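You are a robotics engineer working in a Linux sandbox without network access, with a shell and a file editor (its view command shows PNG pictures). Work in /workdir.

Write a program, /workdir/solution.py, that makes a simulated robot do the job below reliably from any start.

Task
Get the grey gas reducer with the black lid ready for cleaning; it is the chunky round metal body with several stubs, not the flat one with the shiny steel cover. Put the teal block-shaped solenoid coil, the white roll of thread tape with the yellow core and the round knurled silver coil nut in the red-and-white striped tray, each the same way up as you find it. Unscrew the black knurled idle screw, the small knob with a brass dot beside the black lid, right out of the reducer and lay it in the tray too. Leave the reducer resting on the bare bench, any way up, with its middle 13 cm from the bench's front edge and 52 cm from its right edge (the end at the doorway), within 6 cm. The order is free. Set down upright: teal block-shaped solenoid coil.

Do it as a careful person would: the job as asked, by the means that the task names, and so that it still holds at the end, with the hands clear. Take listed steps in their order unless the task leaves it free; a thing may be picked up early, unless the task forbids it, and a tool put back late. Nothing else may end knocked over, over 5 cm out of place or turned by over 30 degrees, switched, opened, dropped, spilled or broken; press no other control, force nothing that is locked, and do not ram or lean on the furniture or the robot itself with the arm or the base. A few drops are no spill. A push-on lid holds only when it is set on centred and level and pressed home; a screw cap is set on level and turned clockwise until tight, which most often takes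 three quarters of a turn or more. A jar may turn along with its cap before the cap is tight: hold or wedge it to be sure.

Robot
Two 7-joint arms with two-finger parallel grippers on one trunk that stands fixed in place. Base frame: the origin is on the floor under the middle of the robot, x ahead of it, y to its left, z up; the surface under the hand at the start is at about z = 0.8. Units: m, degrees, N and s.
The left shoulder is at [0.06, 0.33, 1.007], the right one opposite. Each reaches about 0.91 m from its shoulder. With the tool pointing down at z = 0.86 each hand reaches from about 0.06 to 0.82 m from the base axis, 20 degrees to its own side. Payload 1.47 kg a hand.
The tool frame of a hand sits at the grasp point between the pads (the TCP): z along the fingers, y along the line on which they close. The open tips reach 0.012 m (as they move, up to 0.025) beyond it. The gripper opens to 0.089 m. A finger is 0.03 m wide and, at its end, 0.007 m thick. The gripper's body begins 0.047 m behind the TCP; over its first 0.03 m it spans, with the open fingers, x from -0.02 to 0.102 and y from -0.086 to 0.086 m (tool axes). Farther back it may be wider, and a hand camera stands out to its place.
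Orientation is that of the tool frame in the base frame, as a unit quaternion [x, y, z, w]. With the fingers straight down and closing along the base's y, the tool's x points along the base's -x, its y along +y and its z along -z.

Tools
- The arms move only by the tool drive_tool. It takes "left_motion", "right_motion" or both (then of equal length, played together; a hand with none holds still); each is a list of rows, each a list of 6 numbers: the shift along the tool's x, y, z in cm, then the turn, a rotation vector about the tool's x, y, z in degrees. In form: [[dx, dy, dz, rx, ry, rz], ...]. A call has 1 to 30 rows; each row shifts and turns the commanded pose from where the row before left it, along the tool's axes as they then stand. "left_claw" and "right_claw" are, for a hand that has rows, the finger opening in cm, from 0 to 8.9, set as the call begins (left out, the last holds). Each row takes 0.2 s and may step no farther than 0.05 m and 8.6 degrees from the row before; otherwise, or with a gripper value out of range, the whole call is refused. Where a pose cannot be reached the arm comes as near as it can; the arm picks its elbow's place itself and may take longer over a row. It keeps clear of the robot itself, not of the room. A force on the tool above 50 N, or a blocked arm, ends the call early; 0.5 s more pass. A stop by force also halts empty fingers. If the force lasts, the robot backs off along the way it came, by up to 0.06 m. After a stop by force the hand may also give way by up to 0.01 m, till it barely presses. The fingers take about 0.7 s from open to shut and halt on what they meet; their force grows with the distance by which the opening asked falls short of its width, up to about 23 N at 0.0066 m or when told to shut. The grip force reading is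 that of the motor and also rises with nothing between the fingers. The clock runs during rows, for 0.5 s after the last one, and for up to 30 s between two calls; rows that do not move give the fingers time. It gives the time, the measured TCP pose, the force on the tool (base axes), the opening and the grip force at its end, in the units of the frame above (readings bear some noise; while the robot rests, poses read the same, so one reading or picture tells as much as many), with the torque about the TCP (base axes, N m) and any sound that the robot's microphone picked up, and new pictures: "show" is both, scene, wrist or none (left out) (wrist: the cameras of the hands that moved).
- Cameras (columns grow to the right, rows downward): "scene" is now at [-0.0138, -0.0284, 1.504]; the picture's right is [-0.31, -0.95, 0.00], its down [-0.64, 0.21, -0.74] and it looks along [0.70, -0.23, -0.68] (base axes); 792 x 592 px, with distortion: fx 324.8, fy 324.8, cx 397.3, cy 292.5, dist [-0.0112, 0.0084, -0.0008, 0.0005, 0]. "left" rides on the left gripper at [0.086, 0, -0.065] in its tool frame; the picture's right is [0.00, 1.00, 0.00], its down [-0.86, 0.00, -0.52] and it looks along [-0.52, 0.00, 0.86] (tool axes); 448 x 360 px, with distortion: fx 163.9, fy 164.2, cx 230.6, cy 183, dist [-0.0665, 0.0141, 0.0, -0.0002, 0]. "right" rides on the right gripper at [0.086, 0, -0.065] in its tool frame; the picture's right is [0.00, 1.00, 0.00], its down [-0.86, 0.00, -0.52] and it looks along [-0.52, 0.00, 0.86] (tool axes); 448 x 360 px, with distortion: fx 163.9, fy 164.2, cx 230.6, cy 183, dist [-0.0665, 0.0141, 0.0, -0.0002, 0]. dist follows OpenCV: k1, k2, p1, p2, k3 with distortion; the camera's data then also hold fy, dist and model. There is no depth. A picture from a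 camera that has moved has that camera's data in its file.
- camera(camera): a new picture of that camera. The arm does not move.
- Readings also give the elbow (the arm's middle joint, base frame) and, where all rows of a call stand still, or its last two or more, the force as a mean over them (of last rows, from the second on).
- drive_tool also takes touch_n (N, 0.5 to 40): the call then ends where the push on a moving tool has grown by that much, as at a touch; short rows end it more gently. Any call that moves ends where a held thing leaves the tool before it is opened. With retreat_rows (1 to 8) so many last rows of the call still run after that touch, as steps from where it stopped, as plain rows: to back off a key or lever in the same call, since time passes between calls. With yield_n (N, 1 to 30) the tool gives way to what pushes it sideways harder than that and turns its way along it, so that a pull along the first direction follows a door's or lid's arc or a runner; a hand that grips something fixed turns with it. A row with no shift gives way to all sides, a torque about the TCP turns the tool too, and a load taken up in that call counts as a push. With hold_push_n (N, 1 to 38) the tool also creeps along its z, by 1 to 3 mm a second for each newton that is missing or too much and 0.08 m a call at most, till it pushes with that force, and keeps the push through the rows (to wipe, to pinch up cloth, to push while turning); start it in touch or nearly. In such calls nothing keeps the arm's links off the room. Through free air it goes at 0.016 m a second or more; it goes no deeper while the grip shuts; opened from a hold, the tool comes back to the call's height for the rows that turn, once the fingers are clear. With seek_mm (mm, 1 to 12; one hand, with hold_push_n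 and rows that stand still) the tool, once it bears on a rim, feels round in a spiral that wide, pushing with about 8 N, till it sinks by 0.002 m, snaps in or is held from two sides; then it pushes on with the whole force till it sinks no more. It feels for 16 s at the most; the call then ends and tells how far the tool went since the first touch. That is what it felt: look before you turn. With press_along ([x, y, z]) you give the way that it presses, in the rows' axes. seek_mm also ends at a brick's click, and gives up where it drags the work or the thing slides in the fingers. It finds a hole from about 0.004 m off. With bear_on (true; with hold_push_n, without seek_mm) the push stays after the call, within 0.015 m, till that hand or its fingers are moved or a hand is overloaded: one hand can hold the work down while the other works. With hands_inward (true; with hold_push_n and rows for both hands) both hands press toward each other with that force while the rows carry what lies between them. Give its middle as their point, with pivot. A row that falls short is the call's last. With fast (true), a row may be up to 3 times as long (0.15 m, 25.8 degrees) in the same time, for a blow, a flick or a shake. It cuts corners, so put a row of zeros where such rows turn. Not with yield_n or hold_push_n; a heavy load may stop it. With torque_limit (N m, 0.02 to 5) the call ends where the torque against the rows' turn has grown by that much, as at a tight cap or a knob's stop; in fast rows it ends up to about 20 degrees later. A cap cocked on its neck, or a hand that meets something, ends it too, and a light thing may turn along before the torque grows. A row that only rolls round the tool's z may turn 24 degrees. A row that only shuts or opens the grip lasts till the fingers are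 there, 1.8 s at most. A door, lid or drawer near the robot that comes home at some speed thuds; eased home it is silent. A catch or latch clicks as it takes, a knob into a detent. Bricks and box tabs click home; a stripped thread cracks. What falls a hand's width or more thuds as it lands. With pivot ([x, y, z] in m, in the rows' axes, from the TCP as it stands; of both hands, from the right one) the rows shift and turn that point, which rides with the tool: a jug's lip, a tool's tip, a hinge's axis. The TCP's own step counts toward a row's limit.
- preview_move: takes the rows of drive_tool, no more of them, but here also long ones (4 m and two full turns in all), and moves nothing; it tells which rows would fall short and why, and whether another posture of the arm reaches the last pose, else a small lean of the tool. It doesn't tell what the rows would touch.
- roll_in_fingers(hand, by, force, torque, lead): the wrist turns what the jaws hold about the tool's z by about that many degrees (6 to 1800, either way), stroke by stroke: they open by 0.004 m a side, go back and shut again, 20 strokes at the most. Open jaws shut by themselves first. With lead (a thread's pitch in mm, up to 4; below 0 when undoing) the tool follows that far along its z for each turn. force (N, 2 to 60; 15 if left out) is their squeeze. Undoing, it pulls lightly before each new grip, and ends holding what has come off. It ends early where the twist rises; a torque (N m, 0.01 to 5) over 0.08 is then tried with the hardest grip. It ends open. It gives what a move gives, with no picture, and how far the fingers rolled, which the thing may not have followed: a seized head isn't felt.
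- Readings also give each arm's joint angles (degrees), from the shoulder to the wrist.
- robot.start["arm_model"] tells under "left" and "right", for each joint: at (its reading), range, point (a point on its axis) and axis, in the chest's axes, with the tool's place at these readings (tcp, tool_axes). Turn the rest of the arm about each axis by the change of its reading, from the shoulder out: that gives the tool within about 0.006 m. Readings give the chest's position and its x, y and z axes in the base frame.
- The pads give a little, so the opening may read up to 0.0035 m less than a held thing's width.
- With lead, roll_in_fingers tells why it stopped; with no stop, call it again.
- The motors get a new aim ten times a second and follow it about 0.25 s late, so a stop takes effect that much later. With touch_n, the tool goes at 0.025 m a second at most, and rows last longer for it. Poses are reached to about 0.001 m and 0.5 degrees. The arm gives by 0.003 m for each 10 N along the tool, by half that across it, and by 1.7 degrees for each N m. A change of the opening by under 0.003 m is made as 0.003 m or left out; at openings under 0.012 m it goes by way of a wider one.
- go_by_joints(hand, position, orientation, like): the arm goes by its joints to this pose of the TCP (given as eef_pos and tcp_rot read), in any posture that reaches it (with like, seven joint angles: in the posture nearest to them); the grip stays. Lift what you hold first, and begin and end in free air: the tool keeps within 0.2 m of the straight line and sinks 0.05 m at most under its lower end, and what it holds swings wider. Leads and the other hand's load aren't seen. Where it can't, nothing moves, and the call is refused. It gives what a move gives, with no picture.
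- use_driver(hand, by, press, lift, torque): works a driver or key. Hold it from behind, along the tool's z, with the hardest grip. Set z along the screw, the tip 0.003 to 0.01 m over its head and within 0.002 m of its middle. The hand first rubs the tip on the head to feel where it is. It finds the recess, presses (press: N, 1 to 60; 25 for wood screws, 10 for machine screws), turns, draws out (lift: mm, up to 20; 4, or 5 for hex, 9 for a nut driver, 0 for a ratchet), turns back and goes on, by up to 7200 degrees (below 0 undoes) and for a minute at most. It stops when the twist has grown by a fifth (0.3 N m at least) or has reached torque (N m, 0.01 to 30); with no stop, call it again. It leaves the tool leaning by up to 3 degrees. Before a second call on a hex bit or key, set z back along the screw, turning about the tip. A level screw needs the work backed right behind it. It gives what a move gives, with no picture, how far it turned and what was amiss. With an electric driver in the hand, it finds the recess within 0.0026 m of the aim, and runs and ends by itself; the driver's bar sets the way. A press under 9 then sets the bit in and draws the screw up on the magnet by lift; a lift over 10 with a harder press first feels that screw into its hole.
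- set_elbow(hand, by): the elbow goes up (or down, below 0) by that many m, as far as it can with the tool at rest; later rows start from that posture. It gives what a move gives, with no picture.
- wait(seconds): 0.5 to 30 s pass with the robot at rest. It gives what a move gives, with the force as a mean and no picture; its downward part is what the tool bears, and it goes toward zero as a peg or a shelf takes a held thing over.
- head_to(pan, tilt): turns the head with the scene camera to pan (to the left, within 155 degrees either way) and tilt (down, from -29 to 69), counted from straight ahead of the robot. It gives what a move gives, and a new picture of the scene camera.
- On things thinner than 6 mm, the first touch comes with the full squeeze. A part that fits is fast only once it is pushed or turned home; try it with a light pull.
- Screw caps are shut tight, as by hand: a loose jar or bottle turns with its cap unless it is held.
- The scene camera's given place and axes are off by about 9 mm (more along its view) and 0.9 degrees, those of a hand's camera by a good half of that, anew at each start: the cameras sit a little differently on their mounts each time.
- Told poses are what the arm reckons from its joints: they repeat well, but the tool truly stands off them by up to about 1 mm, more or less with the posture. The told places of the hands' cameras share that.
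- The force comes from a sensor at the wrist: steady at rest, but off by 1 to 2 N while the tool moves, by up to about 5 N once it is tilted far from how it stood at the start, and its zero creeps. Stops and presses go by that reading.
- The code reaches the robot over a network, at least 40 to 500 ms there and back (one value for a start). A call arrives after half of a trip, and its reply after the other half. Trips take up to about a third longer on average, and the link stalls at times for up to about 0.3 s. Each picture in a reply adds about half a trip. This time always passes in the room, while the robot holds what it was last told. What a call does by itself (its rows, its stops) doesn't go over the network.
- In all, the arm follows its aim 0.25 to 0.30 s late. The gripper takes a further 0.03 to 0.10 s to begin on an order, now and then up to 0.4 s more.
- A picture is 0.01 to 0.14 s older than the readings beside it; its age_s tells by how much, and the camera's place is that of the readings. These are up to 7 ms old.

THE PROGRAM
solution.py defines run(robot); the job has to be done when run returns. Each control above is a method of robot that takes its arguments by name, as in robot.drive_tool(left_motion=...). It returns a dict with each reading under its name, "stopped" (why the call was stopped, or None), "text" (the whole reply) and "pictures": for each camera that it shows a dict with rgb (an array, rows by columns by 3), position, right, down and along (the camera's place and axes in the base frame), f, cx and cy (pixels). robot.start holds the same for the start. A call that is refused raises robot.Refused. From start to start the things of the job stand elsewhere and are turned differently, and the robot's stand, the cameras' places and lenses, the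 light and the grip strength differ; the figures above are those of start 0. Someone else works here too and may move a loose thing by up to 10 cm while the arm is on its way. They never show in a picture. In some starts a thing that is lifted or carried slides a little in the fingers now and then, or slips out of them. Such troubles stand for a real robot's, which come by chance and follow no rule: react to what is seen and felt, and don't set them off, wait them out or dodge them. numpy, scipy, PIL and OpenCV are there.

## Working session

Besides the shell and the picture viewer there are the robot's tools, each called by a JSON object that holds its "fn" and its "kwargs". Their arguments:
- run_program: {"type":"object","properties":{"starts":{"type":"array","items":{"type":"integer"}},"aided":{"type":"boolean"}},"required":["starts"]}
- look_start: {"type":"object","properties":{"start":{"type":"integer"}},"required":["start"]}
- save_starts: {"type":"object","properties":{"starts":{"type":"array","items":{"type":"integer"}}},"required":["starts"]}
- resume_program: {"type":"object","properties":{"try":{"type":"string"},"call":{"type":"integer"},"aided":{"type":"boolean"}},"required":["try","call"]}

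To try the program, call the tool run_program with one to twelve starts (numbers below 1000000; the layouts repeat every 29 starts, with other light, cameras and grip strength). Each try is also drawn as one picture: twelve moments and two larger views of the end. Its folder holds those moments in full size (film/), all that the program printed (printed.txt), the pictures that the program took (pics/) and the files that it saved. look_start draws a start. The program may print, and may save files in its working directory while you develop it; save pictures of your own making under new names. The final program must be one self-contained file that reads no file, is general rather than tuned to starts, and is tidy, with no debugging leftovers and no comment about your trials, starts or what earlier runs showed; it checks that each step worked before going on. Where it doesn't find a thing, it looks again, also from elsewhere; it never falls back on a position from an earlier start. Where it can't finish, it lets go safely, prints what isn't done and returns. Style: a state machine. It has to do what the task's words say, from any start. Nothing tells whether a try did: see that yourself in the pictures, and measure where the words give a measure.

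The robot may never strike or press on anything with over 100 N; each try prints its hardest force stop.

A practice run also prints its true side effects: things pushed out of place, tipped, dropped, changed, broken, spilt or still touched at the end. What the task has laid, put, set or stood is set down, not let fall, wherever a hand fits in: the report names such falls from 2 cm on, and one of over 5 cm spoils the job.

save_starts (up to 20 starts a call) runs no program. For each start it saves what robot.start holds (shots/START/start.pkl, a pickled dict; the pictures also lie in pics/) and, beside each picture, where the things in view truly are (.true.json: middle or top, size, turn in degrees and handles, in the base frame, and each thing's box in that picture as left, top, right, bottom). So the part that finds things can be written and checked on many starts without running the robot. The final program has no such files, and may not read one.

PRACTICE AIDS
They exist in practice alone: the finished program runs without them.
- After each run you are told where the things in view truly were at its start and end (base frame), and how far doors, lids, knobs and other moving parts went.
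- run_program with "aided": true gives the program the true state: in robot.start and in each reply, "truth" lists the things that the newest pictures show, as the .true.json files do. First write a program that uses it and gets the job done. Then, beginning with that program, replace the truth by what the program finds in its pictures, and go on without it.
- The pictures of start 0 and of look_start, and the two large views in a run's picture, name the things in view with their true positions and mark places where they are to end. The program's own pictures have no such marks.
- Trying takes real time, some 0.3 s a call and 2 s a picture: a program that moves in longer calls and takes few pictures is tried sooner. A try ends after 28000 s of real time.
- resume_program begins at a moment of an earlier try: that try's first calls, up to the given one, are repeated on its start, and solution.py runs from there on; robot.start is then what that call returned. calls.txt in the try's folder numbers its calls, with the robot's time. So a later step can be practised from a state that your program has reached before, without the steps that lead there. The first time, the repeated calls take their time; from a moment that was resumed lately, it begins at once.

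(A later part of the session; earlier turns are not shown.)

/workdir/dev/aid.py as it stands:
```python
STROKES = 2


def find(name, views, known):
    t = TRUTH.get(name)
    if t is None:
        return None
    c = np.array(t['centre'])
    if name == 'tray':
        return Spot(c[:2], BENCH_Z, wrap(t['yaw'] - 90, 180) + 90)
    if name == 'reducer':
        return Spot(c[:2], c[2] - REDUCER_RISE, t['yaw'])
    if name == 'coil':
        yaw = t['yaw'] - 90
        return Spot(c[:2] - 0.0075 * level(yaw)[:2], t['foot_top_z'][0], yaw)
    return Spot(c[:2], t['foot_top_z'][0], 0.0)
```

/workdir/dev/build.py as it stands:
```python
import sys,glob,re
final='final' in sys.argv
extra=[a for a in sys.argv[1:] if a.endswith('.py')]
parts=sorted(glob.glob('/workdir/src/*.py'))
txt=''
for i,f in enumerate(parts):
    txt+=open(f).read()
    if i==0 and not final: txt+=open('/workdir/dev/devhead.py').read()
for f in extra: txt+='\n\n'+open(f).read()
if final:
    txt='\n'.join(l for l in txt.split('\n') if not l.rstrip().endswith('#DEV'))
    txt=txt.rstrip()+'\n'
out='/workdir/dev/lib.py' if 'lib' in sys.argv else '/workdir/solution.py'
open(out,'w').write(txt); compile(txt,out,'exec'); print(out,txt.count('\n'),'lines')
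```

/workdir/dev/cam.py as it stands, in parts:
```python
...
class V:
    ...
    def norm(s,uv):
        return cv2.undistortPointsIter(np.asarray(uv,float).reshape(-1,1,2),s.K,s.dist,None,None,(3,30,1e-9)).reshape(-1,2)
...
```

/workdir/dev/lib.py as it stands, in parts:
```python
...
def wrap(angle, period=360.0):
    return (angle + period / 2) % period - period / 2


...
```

{"fn": "run_program", "kwargs": {"starts": [0,1,6], "aided": true}}

```text
start 0: the program crashed; ended at 24 s after 11 calls; force stops 0; side effects: none; picture: runs/012_start0/film.png
truly, at the start (base frame, m): teal solenoid coil middle [0.595, -0.002, 0.825], turned -125.0 degrees; striped card tray top [0.41, -0.07, 0.802], turned -90.0 degrees; thread tape spool middle [0.575, 0.105, 0.813], turned -152.0 degrees; knurled coil nut middle [0.655, -0.06, 0.811], turned -90.0 degrees; black-lidded gas reducer middle [0.733, 0.082, 0.857], turned 168.0 degrees; bench front strip top [0.41, 0.28, 0.8], turned -90.0 degrees; striped card tray middle [0.41, -0.07, 0.81], turned -90.0 degrees; black knurled idle screw middle [0.657, 0.069, 0.912], turned 168.0 degrees; hex key middle [0.575, -0.131, 0.807], turned -88.0 degrees
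truly, at the end (base frame, m): teal solenoid coil middle [0.595, -0.002, 0.825], turned -125.0 degrees; striped card tray top [0.41, -0.07, 0.802], turned -90.0 degrees; thread tape spool middle [0.575, 0.105, 0.813], turned -152.0 degrees; knurled coil nut middle [0.655, -0.06, 0.811], turned -90.0 degrees; black-lidded gas reducer middle [0.733, 0.082, 0.857], turned 168.0 degrees; bench front strip top [0.41, 0.28, 0.8], turned -90.0 degrees; black knurled idle screw middle [0.657, 0.069, 0.912], turned 168.0 degrees; hex key middle [0.575, -0.131, 0.807], turned -88.0 degrees; green screwdriver middle [0.612, -0.216, 0.817], turned -107.0 degrees; striped card tray middle [0.41, -0.07, 0.81], turned -90.0 degrees; 19 mm spanner middle [0.705, -0.188, 0.809], turned -87.0 degrees; blue jar lid middle [0.755, -0.312, 0.813], turned -90.0 degrees; black hose elbow middle [0.885, 0.189, 0.811], turned -90.0 degrees
   0.0 SURVEY 
  24.0    ~ hex cover bolt [0.879, -0.239, 0.857] -125.0 0 -> [0.942, -0.149, 0.857] -125.0 0
Traceback (most recent call last):
  File "solution.py", line 913, in run
    Job(robot).run()
    ~~~~~~~~~~~~~~^^
  File "solution.py", line 678, in run
    state = getattr(self, state.name.lower())()
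  File "solution.py", line 704, in survey
    self.right.travel(looking_at((*target, MAT_Z), np.array(eye), heading), opening=WIDE_OPEN)
    ~~~~~~~~~~~~~~~~~^^^^^^^^^^^^^^^^^^^^^^^^^^^^^^^^^^^^^^^^^^^^^^^^^^^^^^^^^^^^^^^^^^^^^^^^^
  File "solution.py", line 477, in travel
    if self.play(way, opening):
       ~~~~~~~~~^^^^^^^^^^^^^^
  File "solution.py", line 443, in play
    stopped = self.rows(rows[first:first + 30], opening, **options)
  File "solution.py", line 432, in rows
    return self.link.call("drive_tool", **options)["stopped"]
           ~~~~~~~~~~~~~~^^^^^^^^^^^^^^^^^^^^^^^^^
  File "solution.py", line 324, in call
    dev_reply(self.reading)  #DEV
    ~~~~~~~~~^^^^^^^^^^^^^^
  File "solution.py", line 136, in dev_reply
    if old is not None and (np.linalg.norm(np.subtract(old['centre'], t['centre'])) > 0.004 or abs(wrap(old['yaw'] - t['yaw'])) > 5 or abs(old['tilt'] - t['tilt']) > 4):
                                                                                                        ~~~^^^^^^^
KeyError: 'yaw'

start 1: the program crashed; ended at 47 s after 20 calls; force stops 0; side effects: none; picture: runs/012_start1/film.png
truly, at the start (base frame, m): teal solenoid coil middle [0.645, -0.002, 0.825], turned -125.0 degrees; striped card tray top [0.46, -0.07, 0.802], turned -90.0 degrees; thread tape spool middle [0.62, 0.134, 0.813], turned -114.0 degrees; knurled coil nut middle [0.705, -0.06, 0.811], turned -90.0 degrees; black-lidded gas reducer middle [0.783, 0.082, 0.857], turned 168.0 degrees; bench front strip top [0.46, 0.28, 0.8], turned -90.0 degrees; striped card tray middle [0.46, -0.07, 0.81], turned -90.0 degrees; hex key middle [0.625, -0.131, 0.807], turned -88.0 degrees; green screwdriver middle [0.662, -0.216,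 0.817], turned -107.0 degrees
truly, at the end (base frame, m): teal solenoid coil middle [0.645, -0.002, 0.825], turned -125.0 degrees; striped card tray top [0.46, -0.07, 0.802], turned -90.0 degrees; thread tape spool middle [0.62, 0.134, 0.813], turned -114.0 degrees; knurled coil nut middle [0.705, -0.06, 0.811], turned -90.0 degrees; black-lidded gas reducer middle [0.783, 0.082, 0.857], turned 168.0 degrees; bench front strip top [0.46, 0.28, 0.8], turned -90.0 degrees; black knurled idle screw middle [0.707, 0.069, 0.912], turned 168.0 degrees; hex key middle [0.625, -0.131, 0.807], turned -88.0 degrees; striped card tray middle [0.46, -0.07, 0.81], turned -90.0 degrees; green screwdriver middle [0.662, -0.216, 0.817], turned -107.0 degrees; black hose elbow middle [0.935, 0.189, 0.811], turned -90.0 degrees; floral cloth middle [0.768, 0.428, 0.804], its own corners [[0.584, 0.634, 0.801], [0.599, 0.22, 0.801], [0.943, 0.22, 0.801], [0.927, 0.644, 0.801]], 84% lying open; 19 mm spanner middle [0.755, -0.188, 0.809], turned -87.0 degrees; orange diaphragm middle [1.032, 0.232, 0.809], turned -90.0 degrees; orange pliers middle [1.062, 0.135, 0.806], turned -128.0 degrees
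   0.0 SURVEY 
  39.6 CHOOSE 
  39.6 APPROACH_PART tape
  39.6    plan right [0.617 0.131 0.832] 45 15 turn -15 slot [2. 0. 2.]
Traceback (most recent call last):
  File "solution.py", line 913, in run
    Job(robot).run()
    ~~~~~~~~~~~~~~^^
  File "solution.py", line 678, in run
    state = getattr(self, state.name.lower())()
  File "solution.py", line 726, in approach_part
    if self.see(name, [arm.look()]) > 0.012:
                       ~~~~~~~~^^
  File "solution.py", line 368, in look
    picture = self.link.robot.camera(camera=self.name)["pictures"][self.name]
              ~~~~~~~~~~~~~~~~~~~~~~^^^^^^^^^^^^^^^^^^
  File "solution.py", line 153, in camera
    dev_reply(r)
    ~~~~~~~~~^^^
  File "solution.py", line 136, in dev_reply
    if old is not None and (np.linalg.norm(np.subtract(old['centre'], t['centre'])) > 0.004 or abs(wrap(old['yaw'] - t['yaw'])) > 5 or abs(old['tilt'] - t['tilt']) > 4):
                                                                                                        ~~~^^^^^^^
KeyError: 'yaw'

start 6: the program crashed; ended at 19 s after 8 calls; force stops 0; side effects: none; picture: runs/012_start6/film.png
truly, at the start (base frame, m): teal solenoid coil middle [0.545, -0.102, 0.825], turned -125.0 degrees; striped card tray top [0.36, -0.17, 0.802], turned -90.0 degrees; thread tape spool middle [0.524, 0.076, 0.813], turned 95.0 degrees; knurled coil nut middle [0.605, -0.16, 0.811], turned -90.0 degrees; black-lidded gas reducer middle [0.683, -0.018, 0.857], turned 168.0 degrees; bench front strip top [0.36, 0.18, 0.8], turned -90.0 degrees; striped card tray middle [0.36, -0.17, 0.81], turned -90.0 degrees; black knurled idle screw middle [0.607, -0.031, 0.912], turned 168.0 degrees; hex key middle [0.525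, -0.231, 0.807], turned -88.0 degrees; green screwdriver middle [0.562, -0.316, 0.817], turned -107.0 degrees; 19 mm spanner middle [0.655, -0.288, 0.809], turned -87.0 degrees
truly, at the end (base frame, m): teal solenoid coil middle [0.545, -0.102, 0.825], turned -125.0 degrees; striped card tray top [0.36, -0.17, 0.802], turned -90.0 degrees; thread tape spool middle [0.524, 0.076, 0.813], turned 95.0 degrees; knurled coil nut middle [0.605, -0.16, 0.811], turned -90.0 degrees; black-lidded gas reducer middle [0.683, -0.018, 0.857], turned 168.0 degrees; bench front strip top [0.36, 0.18, 0.8], turned -90.0 degrees; black knurled idle screw middle [0.607, -0.031, 0.912], turned 168.0 degrees; hex key middle [0.525, -0.231, 0.807], turned -88.0 degrees; striped card tray middle [0.36, -0.17, 0.81], turned -90.0 degrees; green screwdriver middle [0.562, -0.316, 0.817], turned -107.0 degrees; black hose elbow middle [0.835, 0.089, 0.811], turned -90.0 degrees; crumpled clear wrapper middle [0.846, -0.009, 0.803], its own corners [[0.808, 0.03, 0.8], [0.83, -0.06, 0.802], [0.883, -0.046, 0.8], [0.861, 0.044, 0.8]], 99% lying open; 19 mm spanner middle [0.655, -0.288, 0.809], turned -87.0 degrees; floral cloth middle [0.668, 0.328, 0.804], its own corners [[0.484, 0.534, 0.801], [0.499, 0.12, 0.801], [0.843, 0.12, 0.801], [0.827, 0.544, 0.801]], 84% lying open
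   0.0 SURVEY 
Traceback (most recent call last):
  File "solution.py", line 913, in run
    Job(robot).run()
    ~~~~~~~~~~~~~~^^
  File "solution.py", line 678, in run
    state = getattr(self, state.name.lower())()
  File "solution.py", line 705, in survey
    views.append(self.right.look())
                 ~~~~~~~~~~~~~~~^^
  File "solution.py", line 368, in look
    picture = self.link.robot.camera(camera=self.name)["pictures"][self.name]
              ~~~~~~~~~~~~~~~~~~~~~~^^^^^^^^^^^^^^^^^^
  File "solution.py", line 153, in camera
    dev_reply(r)
    ~~~~~~~~~^^^
  File "solution.py", line 136, in dev_reply
    if old is not None and (np.linalg.norm(np.subtract(old['centre'], t['centre'])) > 0.004 or abs(wrap(old['yaw'] - t['yaw'])) > 5 or abs(old['tilt'] - t['tilt']) > 4):
                                                                                                        ~~~^^^^^^^
KeyError: 'yaw'
```

```bash
cd /workdir; cat > dev/devhead.py <<'E'

import pickle as _pickle
import sys as _sys
TRUTH = {}
NOW = [0.0]
LAST = [None]
LOGFILE = [None]
NAMES = {'teal solenoid coil': 'coil', 'thread tape spool': 'tape', 'knurled coil nut': 'nut', 'striped card tray': 'tray',
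         'black-lidded gas reducer': 'reducer', 'black knurled idle screw': 'screw'}
np.set_printoptions(suppress=True, linewidth=200)


def log(*a):
    if LOGFILE[0]:
        with open(LOGFILE[0], 'a') as f:
            print('%6.1f' % NOW[0], *a, file=f)
    else:
        print(*a)


def dev_reply(r):
    NOW[0] = r.get('time_s', NOW[0])
    if 'time_s' in r:
        LAST[0] = r
    if r.get('sound'):
        log('SOUND', r['sound'])
    for t in r.get('truth', []) or []:
        if 'centre' in t and 'yaw' in t and 'bolt' not in t['name']:
            n = NAMES.get(t['name'], t['name'])
            old = TRUTH.get(n)
            if old is not None and (np.linalg.norm(np.subtract(old['centre'], t['centre'])) > 0.004 or abs(wrap(old['yaw'] - t['yaw'])) > 5 or abs(old['tilt'] - t['tilt']) > 4):
                log('   ~', n, old['centre'], old['yaw'], old['tilt'], '->', t['centre'], t['yaw'], t['tilt'])
            TRUTH[n] = t


class Spy:
    def __init__(self, robot, quiet=False):
        self._r = robot
        self.n = 0
        LOGFILE[0] = None if quiet else 'log.txt'
        dev_reply(robot.start)

    def __getattr__(self, k):
        return getattr(self._r, k)

    def camera(self, **k):
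        r = self._r.camera(**k)
        self.n += 1
        dev_reply(r)
        f, chain, job = _sys._getframe(1), [], None
        while f is not None and f.f_code.co_name != 'run':
            chain.append(f.f_code.co_name)
            f = f.f_back
        job = f.f_locals.get('self') if f is not None else None
        h = k['camera']
        rec = dict(cam=h, chain=chain, task=getattr(job, 'task', None), time=NOW[0], truth=dict(TRUTH),
                   seen=[NAMES.get(t['name'], t['name']) for t in r.get('truth', []) or []],
                   pic={a: b for a, b in r['pictures'][h].items()}, reading={a: b for a, b in LAST[0].items() if a.startswith(h)})
        rec['pic']['rgb'] = None
        rec['png'] = cv2.imencode('.png', np.ascontiguousarray(r['pictures'][h]['rgb']))[1].tobytes()
        with open('views.pkl', 'ab') as out:
            _pickle.dump(rec, out)
        return r

E
python3 dev/build.py dev/aid.py
```

```text
/workdir/solution.py 953 lines
```

{"fn": "run_program", "kwargs": {"starts": [0,1,6], "aided": true}}

```text
start 0: the program ran to its end; ended at 228 s after 126 calls; force stops 0; side effects: none; picture: runs/013_start0/film.png
truly, at the start (base frame, m): teal solenoid coil middle [0.595, -0.002, 0.825], turned -125.0 degrees; striped card tray top [0.41, -0.07, 0.802], turned -90.0 degrees; thread tape spool middle [0.575, 0.105, 0.813], turned -152.0 degrees; knurled coil nut middle [0.655, -0.06, 0.811], turned -90.0 degrees; black-lidded gas reducer middle [0.733, 0.082, 0.857], turned 168.0 degrees; bench front strip top [0.41, 0.28, 0.8], turned -90.0 degrees; striped card tray middle [0.41, -0.07, 0.81], turned -90.0 degrees; black knurled idle screw middle [0.657, 0.069, 0.912], turned 168.0 degrees; hex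 key middle [0.575, -0.131, 0.807], turned -88.0 degrees
truly, at the end (base frame, m): teal solenoid coil middle [0.41, -0.122, 0.824], turned 0.0 degrees; striped card tray top [0.41, -0.07, 0.802], turned -90.0 degrees; thread tape spool middle [0.574, 0.107, 0.813], turned -154.0 degrees; knurled coil nut middle [0.394, -0.02, 0.81], turned -60.0 degrees; black-lidded gas reducer middle [0.409, 0.171, 0.852], turned -162.0 degrees; bench front strip top [0.41, 0.28, 0.8], turned -90.0 degrees; black knurled idle screw middle [0.35, 0.121, 0.907], turned -22.0 degrees
truly, parts that move: pliers jaw turns from 0 (shut) to 32 (open) degrees: 0 at the start, 0 to 0 on the way, 0 at the end

start 1: the program ran to its end; ended at 228 s after 113 calls; force stops 0; side effects: none; picture: runs/013_start1/film.png
truly, at the start (base frame, m): teal solenoid coil middle [0.645, -0.002, 0.825], turned -125.0 degrees; striped card tray top [0.46, -0.07, 0.802], turned -90.0 degrees; thread tape spool middle [0.62, 0.134, 0.813], turned -114.0 degrees; knurled coil nut middle [0.705, -0.06, 0.811], turned -90.0 degrees; black-lidded gas reducer middle [0.783, 0.082, 0.857], turned 168.0 degrees; bench front strip top [0.46, 0.28, 0.8], turned -90.0 degrees; striped card tray middle [0.46, -0.07, 0.81], turned -90.0 degrees; hex key middle [0.625, -0.131, 0.807], turned -88.0 degrees; green screwdriver middle [0.662, -0.216, 0.817], turned -107.0 degrees
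truly, at the end (base frame, m): teal solenoid coil middle [0.46, -0.126, 0.824], turned 0.0 degrees; striped card tray top [0.46, -0.07, 0.802], turned -90.0 degrees; thread tape spool middle [0.461, -0.067, 0.812], turned -129.0 degrees; knurled coil nut middle [0.705, -0.06, 0.811], turned -90.0 degrees; black-lidded gas reducer middle [0.461, 0.171, 0.852], turned -162.0 degrees; bench front strip top [0.46, 0.28, 0.8], turned -90.0 degrees; black knurled idle screw middle [0.402, 0.121, 0.907], turned -23.0 degrees
truly, parts that move: pliers jaw turns from 0 (shut) to 32 (open) degrees: 0 at the start, 0 to 0 on the way, 0 at the end

start 6: the program ran to its end; ended at 257 s after 124 calls; force stops 0; side effects: none; picture: runs/013_start6/film.png
truly, at the start (base frame, m): teal solenoid coil middle [0.545, -0.102, 0.825], turned -125.0 degrees; striped card tray top [0.36, -0.17, 0.802], turned -90.0 degrees; thread tape spool middle [0.524, 0.076, 0.813], turned 95.0 degrees; knurled coil nut middle [0.605, -0.16, 0.811], turned -90.0 degrees; black-lidded gas reducer middle [0.683, -0.018, 0.857], turned 168.0 degrees; bench front strip top [0.36, 0.18, 0.8], turned -90.0 degrees; striped card tray middle [0.36, -0.17, 0.81], turned -90.0 degrees; black knurled idle screw middle [0.607, -0.031, 0.912], turned 168.0 degrees; hex key middle [0.525, -0.231, 0.807], turned -88.0 degrees; green screwdriver middle [0.562, -0.316, 0.817], turned -107.0 degrees; 19 mm spanner middle [0.655, -0.288, 0.809], turned -87.0 degrees
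truly, at the end (base frame, m): teal solenoid coil middle [0.361, -0.225, 0.824], turned 0.0 degrees; striped card tray top [0.36, -0.17, 0.802], turned -90.0 degrees; thread tape spool middle [0.359, -0.167, 0.812], turned 87.0 degrees; knurled coil nut middle [0.587, -0.075, 0.811], turned -106.0 degrees; black-lidded gas reducer middle [0.36, 0.07, 0.852], turned -162.0 degrees; bench front strip top [0.36, 0.18, 0.8], turned -90.0 degrees; striped card tray middle [0.36, -0.17, 0.81], turned -90.0 degrees; hex key middle [0.525, -0.231, 0.807], turned -88.0 degrees; green screwdriver middle [0.562, -0.316, 0.817], turned -107.0 degrees
truly, parts that move: pliers jaw turns from 0 (shut) to 32 (open) degrees: 0 at the start, 0 to 0 on the way, 0 at the end
```

```bash
cd /workdir; ls runs/013_start0; cat runs/013_start0/log.txt
```

```text
calls.txt
film
film.png
log.txt
pics
printed.txt
solution.py
views.pkl
   0.0 SURVEY 
  35.2 CHOOSE 
  35.2 APPROACH_PART tape
  35.2    plan right [0.575 0.105 0.829] 150 0 turn 0 slot [2. 0. 2.]
  45.4    travel right [0.575 0.105 0.904] err 6.2 mm 5.4 deg [  42   44   -3   65    2   70 -106] [  40   46    1   60   -1   74 -109]
  48.1 SETBACK go_by_joints was refused: it found no way there; nothing moved
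  48.1 RECOVER tape
  48.1    recover [0.5764 0.0986 1.0395] 0.0741 [ 0.4 -0.4 -0.1]
  51.0 CHOOSE tape
  51.0 APPROACH_PART tape
  51.0    plan right [0.575 0.105 0.829] 150 0 turn 0 slot [2. 0. 2.]
  53.1    travel right [0.575 0.105 0.904] err 135.8 mm 5.3 deg [  34   56   29   23  -25  102 -100] [  40   46    1   60   -1   74 -109]
  53.1 SETBACK go_by_joints was refused: it found no way there; nothing moved
  53.1 RECOVER tape
  53.1    recover [0.5754 0.0988 1.0396] 0.0741 [ 0.5  0.  -0.1]
  55.8 CHOOSE tape
  55.8 APPROACH_PART tape
  55.8    plan right [0.575 0.105 0.829] 150 0 turn 0 slot [2. 0. 2.]
  57.7    travel right [0.575 0.105 0.904] err 137.0 mm 4.6 deg [  34   56   30   22  -26  103 -101] [  40   46    1   60   -1   74 -109]
  57.7 SETBACK go_by_joints was refused: it found no way there; nothing moved
  57.7 RECOVER tape
  57.7    recover [0.5735 0.0984 1.0408] 0.0741 [0.5 0.1 0. ]
  60.5 CHOOSE tape
  60.5 APPROACH_PART tape
  60.5    plan right [0.575 0.105 0.829] 150 0 turn 0 slot [2. 0. 2.]
  62.4    travel right [0.575 0.105 0.904] err 143.5 mm 4.0 deg [  34   56   30   21  -26  104 -101] [  40   46    1   60   -1   74 -109]
  62.4 SETBACK go_by_joints was refused: it found no way there; nothing moved
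  62.4 RECOVER tape
  62.4    recover [0.571  0.0977 1.0472] 0.0741 [ 0.5 -0.1  0. ]
  65.1 CHOOSE tape
  65.1 APPROACH_PART tape
  65.1    plan right [0.575 0.105 0.829] 150 0 turn 0 slot [2. 0. 2.]
  67.0    travel right [0.575 0.105 0.904] err 145.5 mm 4.0 deg [  34   55   30   23  -25  103 -101] [  40   46    1   60   -1   74 -109]
  67.0 SETBACK go_by_joints was refused: it found no way there; nothing moved
  67.0 RECOVER tape
  67.0    recover [0.5703 0.0965 1.0491] 0.0741 [ 0.5 -0.1 -0.4]
  69.8 CHOOSE tape
  69.8 APPROACH_PART coil
  69.8    plan right [ 0.594 -0.002  0.84 ] -35 30 turn 125 slot [-44.  -0.   2.]
  79.6 PICK_PART coil
  86.4    width 0.036 21.6 [-0.3  -0.82 -0.14]
  86.4 CARRY_PART coil
  86.4    lift 0.028
  93.1    ~ coil [0.595, -0.003, 0.825] -125.0 0 -> [0.468, -0.084, 0.853] -41.0 13
  96.3    ~ coil [0.468, -0.084, 0.853] -41.0 13 -> [0.409, -0.123, 0.853] 0.0 1
  96.3 SET_PART_DOWN coil
 100.2    ~ coil [0.41, -0.123, 0.852] 0.0 0 -> [0.41, -0.122, 0.824] 0.0 1
 100.2    down True [0.  0.3 2.1] [ 0.6 -0.2  0. ] 0.036
 102.0    open [ 0.74 -0.27 -0.33]
 103.6 CHOOSE coil
 103.6 APPROACH_PART nut
 103.6    plan right [ 0.655 -0.06   0.832] 0 0 turn 0 slot [50. 18.  2.]
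 110.9 PICK_PART nut
 116.3    width 0.022 22.6 [0.51 0.45 1.18]
 116.3 CARRY_PART nut
 116.3    lift 0.028
 119.7    ~ nut [0.655, -0.061, 0.811] -90.0 0 -> [0.499, -0.039, 0.806] -65.0 0
 119.7    go right [ 0.392 -0.02   0.86 ] err 65.3 mm 0.5 deg [ 25  13  12 120  -4  48  39] stopped in row 15 (right hand): the held thing left the tool; the commanded pose is now the measured one
 119.7 SETBACK stopped in row 15 (right hand): the held thing left the tool; the commanded pose is now the measured one
 119.7 RECOVER nut
 119.7    recover [ 0.4564 -0.0309  0.86  ] 0.0087 [ 0.3  0.  -0.6]
 124.6 CHOOSE nut
 124.6 APPROACH_PART nut
 124.6    plan right [ 0.499 -0.039  0.827] 0 0 turn 0 slot [50. 18.  2.]
 128.0 PICK_PART nut
 133.1    ~ nut [0.499, -0.039, 0.806] -65.0 0 -> [0.5, -0.04, 0.807] -59.0 2
 133.1    width 0.0192 20.8 [ 0.48 -0.09  0.35]
 133.1 CARRY_PART nut
 133.1    lift 0.036
 135.9    ~ nut [0.5, -0.04, 0.807] -59.0 2 -> [0.393, -0.021, 0.844] -60.0 2
 135.9 SET_PART_DOWN nut
 140.1    ~ nut [0.393, -0.021, 0.844] -60.0 2 -> [0.393, -0.02, 0.811] -60.0 2
 140.1    down True [0.6 0.8 0.9] [ 0.3 -0.3  0.2] 0.0192
 141.9    open [ 0.33 -0.39 -0.02]
 143.5 CHOOSE nut
 143.5 APPROACH_SCREW screw
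 166.8 UNSCREW screw
 170.4    ~ screw [0.657, 0.069, 0.912] 168.0 61 -> [0.657, 0.069, 0.912] -151.0 61
 170.4    stroke 0 [-1.5  1.2  2.7] 0.0189 [ 0.7 -0.1  0.2]
 175.0    ~ screw [0.657, 0.069, 0.912] -151.0 61 -> [0.656, 0.069, 0.912] -52.0 61
 177.6 CHOOSE screw
 177.6 GRIP_REDUCER reducer
 198.3    width 0.0747 [1.73 0.61 1.58]
 198.3 CARRY_REDUCER reducer
 201.2    ~ reducer [0.733, 0.082, 0.857] 168.0 61 -> [0.733, 0.081, 0.872] 168.0 60
 201.2    ~ screw [0.658, 0.069, 0.912] -52.0 61 -> [0.657, 0.069, 0.926] -53.0 60
 201.2    lifted None [  0.63  -0.2  -14.1 ] 0.0747 [-0.1 -1.  -0.3]
 208.4    ~ reducer [0.733, 0.081, 0.872] 168.0 60 -> [0.409, 0.17, 0.873] -163.0 61
 208.4    ~ screw [0.657, 0.069, 0.926] -53.0 60 -> [0.349, 0.121, 0.927] -22.0 61
 208.4    carried [  0.4   0.4 -14. ] 0.0747 [ -27.9   68.5   79.   120.4  -17.1   20.2 -157.4]
 211.2    ~ reducer [0.409, 0.17, 0.873] -163.0 61 -> [0.409, 0.171, 0.853] -162.0 61
 211.2    ~ screw [0.349, 0.121, 0.927] -22.0 61 -> [0.35, 0.121, 0.907] -22.0 61
 211.2    down True [-0.7 -0.1 -0.3] [  1.5   1.4 -10.1] 0.0747
 215.9 CHOOSE reducer
 215.9 INSPECT 
 221.6 FINISH 
 228.1    travel right [ 0.3   -0.43   1.127] err 2.5 mm 0.4 deg [-147   51  151  123  -23  104   28] [-22 -40   0 125   0  95  -2]
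```

```bash
cd /workdir; grep -v "~ screw" runs/013_start1/log.txt | cut -c1-190 | sed -n 1,60p; echo; grep -v "~ screw" runs/013_start6/log.txt | cut -c1-190 | sed -n 20,62p
```

```text
   0.0 SURVEY 
  39.7 CHOOSE 
  39.7 APPROACH_PART tape
  39.7    plan right [0.617 0.131 0.832] 45 15 turn -15 slot [2. 0. 2.]
  46.1    travel right [0.617 0.131 0.907] err 2.0 mm 0.4 deg [ 58  48 -31  67  29  57 -20] [38 44  2 69  0 53 -6]
  46.1 PICK_PART tape
  53.1    width 0.056 27.9 [ 0.21 -0.1   0.16]
  53.1 CARRY_PART tape
  53.1    lift 0.028
  57.4    ~ tape [0.62, 0.134, 0.813] -114.0 0 -> [0.461, -0.068, 0.842] -129.0 0
  57.4 SET_PART_DOWN tape
  62.1    ~ tape [0.461, -0.068, 0.842] -129.0 0 -> [0.461, -0.067, 0.812] -129.0 0
  62.1    down True [0.3 1.2 1.7] [ 0.4 -0.5  0.5] 0.056
  64.1    open [ 0.31 -0.18 -0.21]
  65.9 CHOOSE tape
  65.9 APPROACH_PART coil
  65.9    plan right [ 0.644 -0.002  0.84 ] -35 30 turn 125 slot [-48.  -0.   2.]
  72.4 PICK_PART coil
  80.6    width 0.036 25.8 [ 0.92 -0.23 -0.4 ]
  80.6 CARRY_PART coil
  80.6    lift 0.036
  87.5    ~ coil [0.645, -0.002, 0.825] -125.0 0 -> [0.523, -0.083, 0.861] -44.0 14
  91.1    ~ coil [0.523, -0.083, 0.861] -44.0 14 -> [0.46, -0.126, 0.861] 1.0 0
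  91.1 SET_PART_DOWN coil
  96.3    ~ coil [0.459, -0.124, 0.86] 0.0 0 -> [0.46, -0.126, 0.824] 0.0 0
  96.3    down True [ 0.  -0.9  2.3] [ 0.2 -0.3  0.4] 0.036
  98.3    open [-0.26 -0.41  0.04]
 100.1 CHOOSE coil
 100.1 APPROACH_PART nut
 100.1    plan right [ 0.705 -0.06   0.832] 0 0 turn -90 slot [58. 14.  2.]
 106.4    travel right [ 0.705 -0.06   0.907] err 134.7 mm 11.0 deg [ 25  56 -17  20  18 103   9] [22 56  1 42 -1 82 23]
 106.4 SETBACK go_by_joints was refused: it found no way there; nothing moved
 106.4 RECOVER nut
 106.4    recover [ 0.676  -0.0684  1.0383] 0.0393 [ 0.3 -0.5 -0.1]
 110.1 CHOOSE nut
 110.1 APPROACH_PART nut
 110.1    plan right [ 0.705 -0.06   0.832] 0 0 turn -90 slot [58. 14.  2.]
 112.6    travel right [ 0.705 -0.06   0.907] err 137.9 mm 10.5 deg [ 25  56 -17  21  18 103  10] [22 56  1 42 -1 82 23]
 112.6 SETBACK go_by_joints was refused: it found no way there; nothing moved
 112.6 RECOVER nut
 112.6    recover [ 0.6746 -0.0693  1.0412] 0.0393 [ 0.2 -0.3  0.5]
 116.4 CHOOSE nut
 116.4 APPROACH_PART nut
 116.4    plan right [ 0.705 -0.06   0.832] 0 0 turn -90 slot [58. 14.  2.]
 118.9    travel right [ 0.705 -0.06   0.907] err 145.4 mm 10.6 deg [ 25  54 -14  24  15 102  10] [22 56  1 42 -1 82 23]
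 118.9 SETBACK go_by_joints was refused: it found no way there; nothing moved
 118.9 RECOVER nut
 118.9    recover [ 0.673  -0.0696  1.0485] 0.0393 [ 0.2 -0.3  0.2]
 122.7 CHOOSE nut
 122.7 APPROACH_PART nut
 122.7    plan right [ 0.705 -0.06   0.832] 0 0 turn -90 slot [58. 14.  2.]
 125.2    travel right [ 0.705 -0.06   0.907] err 147.3 mm 10.7 deg [ 24  52 -10  25  11 101  10] [22 56  1 42 -1 82 23]
 125.2 SETBACK go_by_joints was refused: it found no way there; nothing moved
 125.2 RECOVER nut
 125.2    recover [ 0.6728 -0.0709  1.0503] 0.0393 [ 0.  -0.3  0.3]
 128.9 CHOOSE nut
 128.9 APPROACH_PART nut
 128.9    plan right [ 0.705 -0.06   0.832] 0 0 turn -90 slot [58. 14.  2.]
 131.4    travel right [ 0.705 -0.06   0.907] err 148.4 mm 10.1 deg [ 24  52  -9  25  10 101  11] [22 56  1 42 -1 82 23]
 131.4 SETBACK go_by_joints was refused: it found no way there; nothing moved

  73.4    lift 0.036
  77.5    ~ tape [0.476, 0.009, 0.812] 102.0 7 -> [0.358, -0.168, 0.833] 87.0 5
  77.5    go right [ 0.36  -0.168  0.86 ] err 2.3 mm 0.6 deg [ 150   28 -121  150   32   50  -27] 
  77.5 SET_PART_DOWN tape
  81.3    ~ tape [0.359, -0.168, 0.833] 87.0 5 -> [0.359, -0.167, 0.814] 87.0 3
  81.3    down True [ 0.2  1.1 12.8] [ 0.  -0.2 -0.1] 0.056
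  83.3    open [ 0.12 -0.25  0.09]
  85.4 CHOOSE tape
  85.4 APPROACH_PART coil
  85.4    plan right [ 0.544 -0.102  0.84 ] -35 30 turn 125 slot [-48.  -0.   2.]
  91.9 PICK_PART coil
 100.2    width 0.036 25.8 [ 0.4  -0.85  0.43]
 100.2 CARRY_PART coil
 100.2    lift 0.036
 102.5    ~ coil [0.546, -0.102, 0.825] -125.0 0 -> [0.559, -0.113, 0.825] -121.0 0
 102.5    go right [ 0.36  -0.226  0.876] err 207.2 mm 117.3 deg [109  52 -82 125  43  40  31] stopped in row 8 (right hand): the held thing left the tool; the commanded pose is now the meas
 102.5 SETBACK stopped in row 8 (right hand): the held thing left the tool; the commanded pose is now the measured one
 102.5 RECOVER coil
 102.5    recover [ 0.5315 -0.1098  0.8753] 0.026 [ 0.3 -0.8  0.2]
 108.3 CHOOSE coil
 108.3 APPROACH_PART coil
 108.3    plan right [ 0.565 -0.117  0.836] -31 0 turn 121 slot [-48.  -0.   2.]
 112.6 PICK_PART coil
 120.4    width 0.036 26.1 [ 0.07 -0.35  0.25]
 120.4 CARRY_PART coil
 120.4    lift 0.028
 127.1    ~ coil [0.559, -0.113, 0.825] -121.0 0 -> [0.36, -0.225, 0.854] 0.0 0
 127.1 SET_PART_DOWN coil
 131.8    ~ coil [0.36, -0.225, 0.854] 0.0 0 -> [0.361, -0.225, 0.824] 0.0 0
 131.8    down True [ 0.2 -0.4  2.5] [ 0.2 -0.2  1.2] 0.036
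 133.8    open [ 0.01 -0.19  0.48]
 135.6 CHOOSE coil
 135.6 APPROACH_PART nut
 135.6    plan right [ 0.605 -0.16   0.832] 0 0 turn -90 slot [58. 14.  2.]
 142.1 PICK_PART nut
 143.9    ~ nut [0.605, -0.16, 0.811] -90.0 0 -> [0.593, -0.108, 0.812] -89.0 0
 143.9    ~ nut [0.593, -0.108, 0.812] -89.0 0 -> [0.587, -0.075, 0.811] -106.0 0
 143.9 CHOOSE nut
 143.9 APPROACH_PART nut
 143.9 SETBACK no way was found to take the nut to the tray
 143.9 RECOVER nut
 143.9    recover [ 0.605  -0.1606  0.8508] 0.0392 [ 0.1 -0.5  0.6]
 150.2 CHOOSE nut
```

```bash
cd /workdir; grep -v "~ screw" runs/013_start6/log.txt | cut -c1-190 | sed -n 1,20p; cat runs/013_start0/calls.txt | sed -n 18,34p; python3 - <<'E'
import pickle,cv2,numpy as np
def load(f):
    out=[]
    with open(f,'rb') as h:
        while True:
            try: out.append(pickle.load(h))
            except EOFError: break
    return out
r=load('runs/013_start1/views.pkl')
ims=[cv2.imdecode(np.frombuffer(x['png'],np.uint8),1)[...,::-1].copy() for x in r[:16]]
for i,(im,x) in enumerate(zip(ims,r)): cv2.putText(im,f"{i} {x['chain'][-1]} {x['task']}",(4,14),0,0.5,(0,255,0),1)
cv2.imwrite('dev/m.png',np.vstack([np.hstack(ims[i:i+4]) for i in range(0,16,4)]))
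E
```

```text
   0.0 SURVEY 
  39.4 CHOOSE 
  39.4 APPROACH_PART tape
  39.4    plan right [0.524 0.076 0.829] 30 0 turn 0 slot [2. 0. 2.]
  46.0 PICK_PART tape
  52.9    width 0.0548 27.9 [ 0.09 -0.11  0.23]
  52.9 CARRY_PART tape
  52.9    lift 0.028
  55.9    ~ tape [0.524, 0.076, 0.813] 95.0 0 -> [0.476, 0.008, 0.811] 102.0 6
  55.9    go right [ 0.36  -0.168  0.857] err 150.6 mm 0.6 deg [ 96  21 -62 123  24  49 -10] stopped in row 12 (right hand): the held thing left the tool; the commanded pose is now the measu
  55.9 SETBACK stopped in row 12 (right hand): the held thing left the tool; the commanded pose is now the measured one
  55.9 RECOVER tape
  55.9    recover [ 0.4438 -0.0429  0.8582] 0.044 [-0.6 -0.1  0.1]
  62.4 CHOOSE tape
  62.4 APPROACH_PART tape
  62.4    plan right [0.476 0.008 0.824] 45 0 turn -15 slot [2. 0. 2.]
  66.5 PICK_PART tape
  73.4    width 0.0568 28.0 [ 0.38 -0.53  2.9 ]
  73.4 CARRY_PART tape
  73.4    lift 0.036
18 35.2 s camera
19 43.5 s drive_tool
20 45.4 s drive_tool
21 48.1 s drive_tool
22 48.2 s camera
23 50.2 s drive_tool
24 51.0 s drive_tool
25 51.0 s camera
26 53.1 s drive_tool
27 53.2 s camera
28 55.0 s drive_tool
29 55.8 s drive_tool
30 55.9 s camera
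31 57.7 s drive_tool
32 57.8 s camera
33 59.6 s drive_tool
34 60.5 s drive_tool
```

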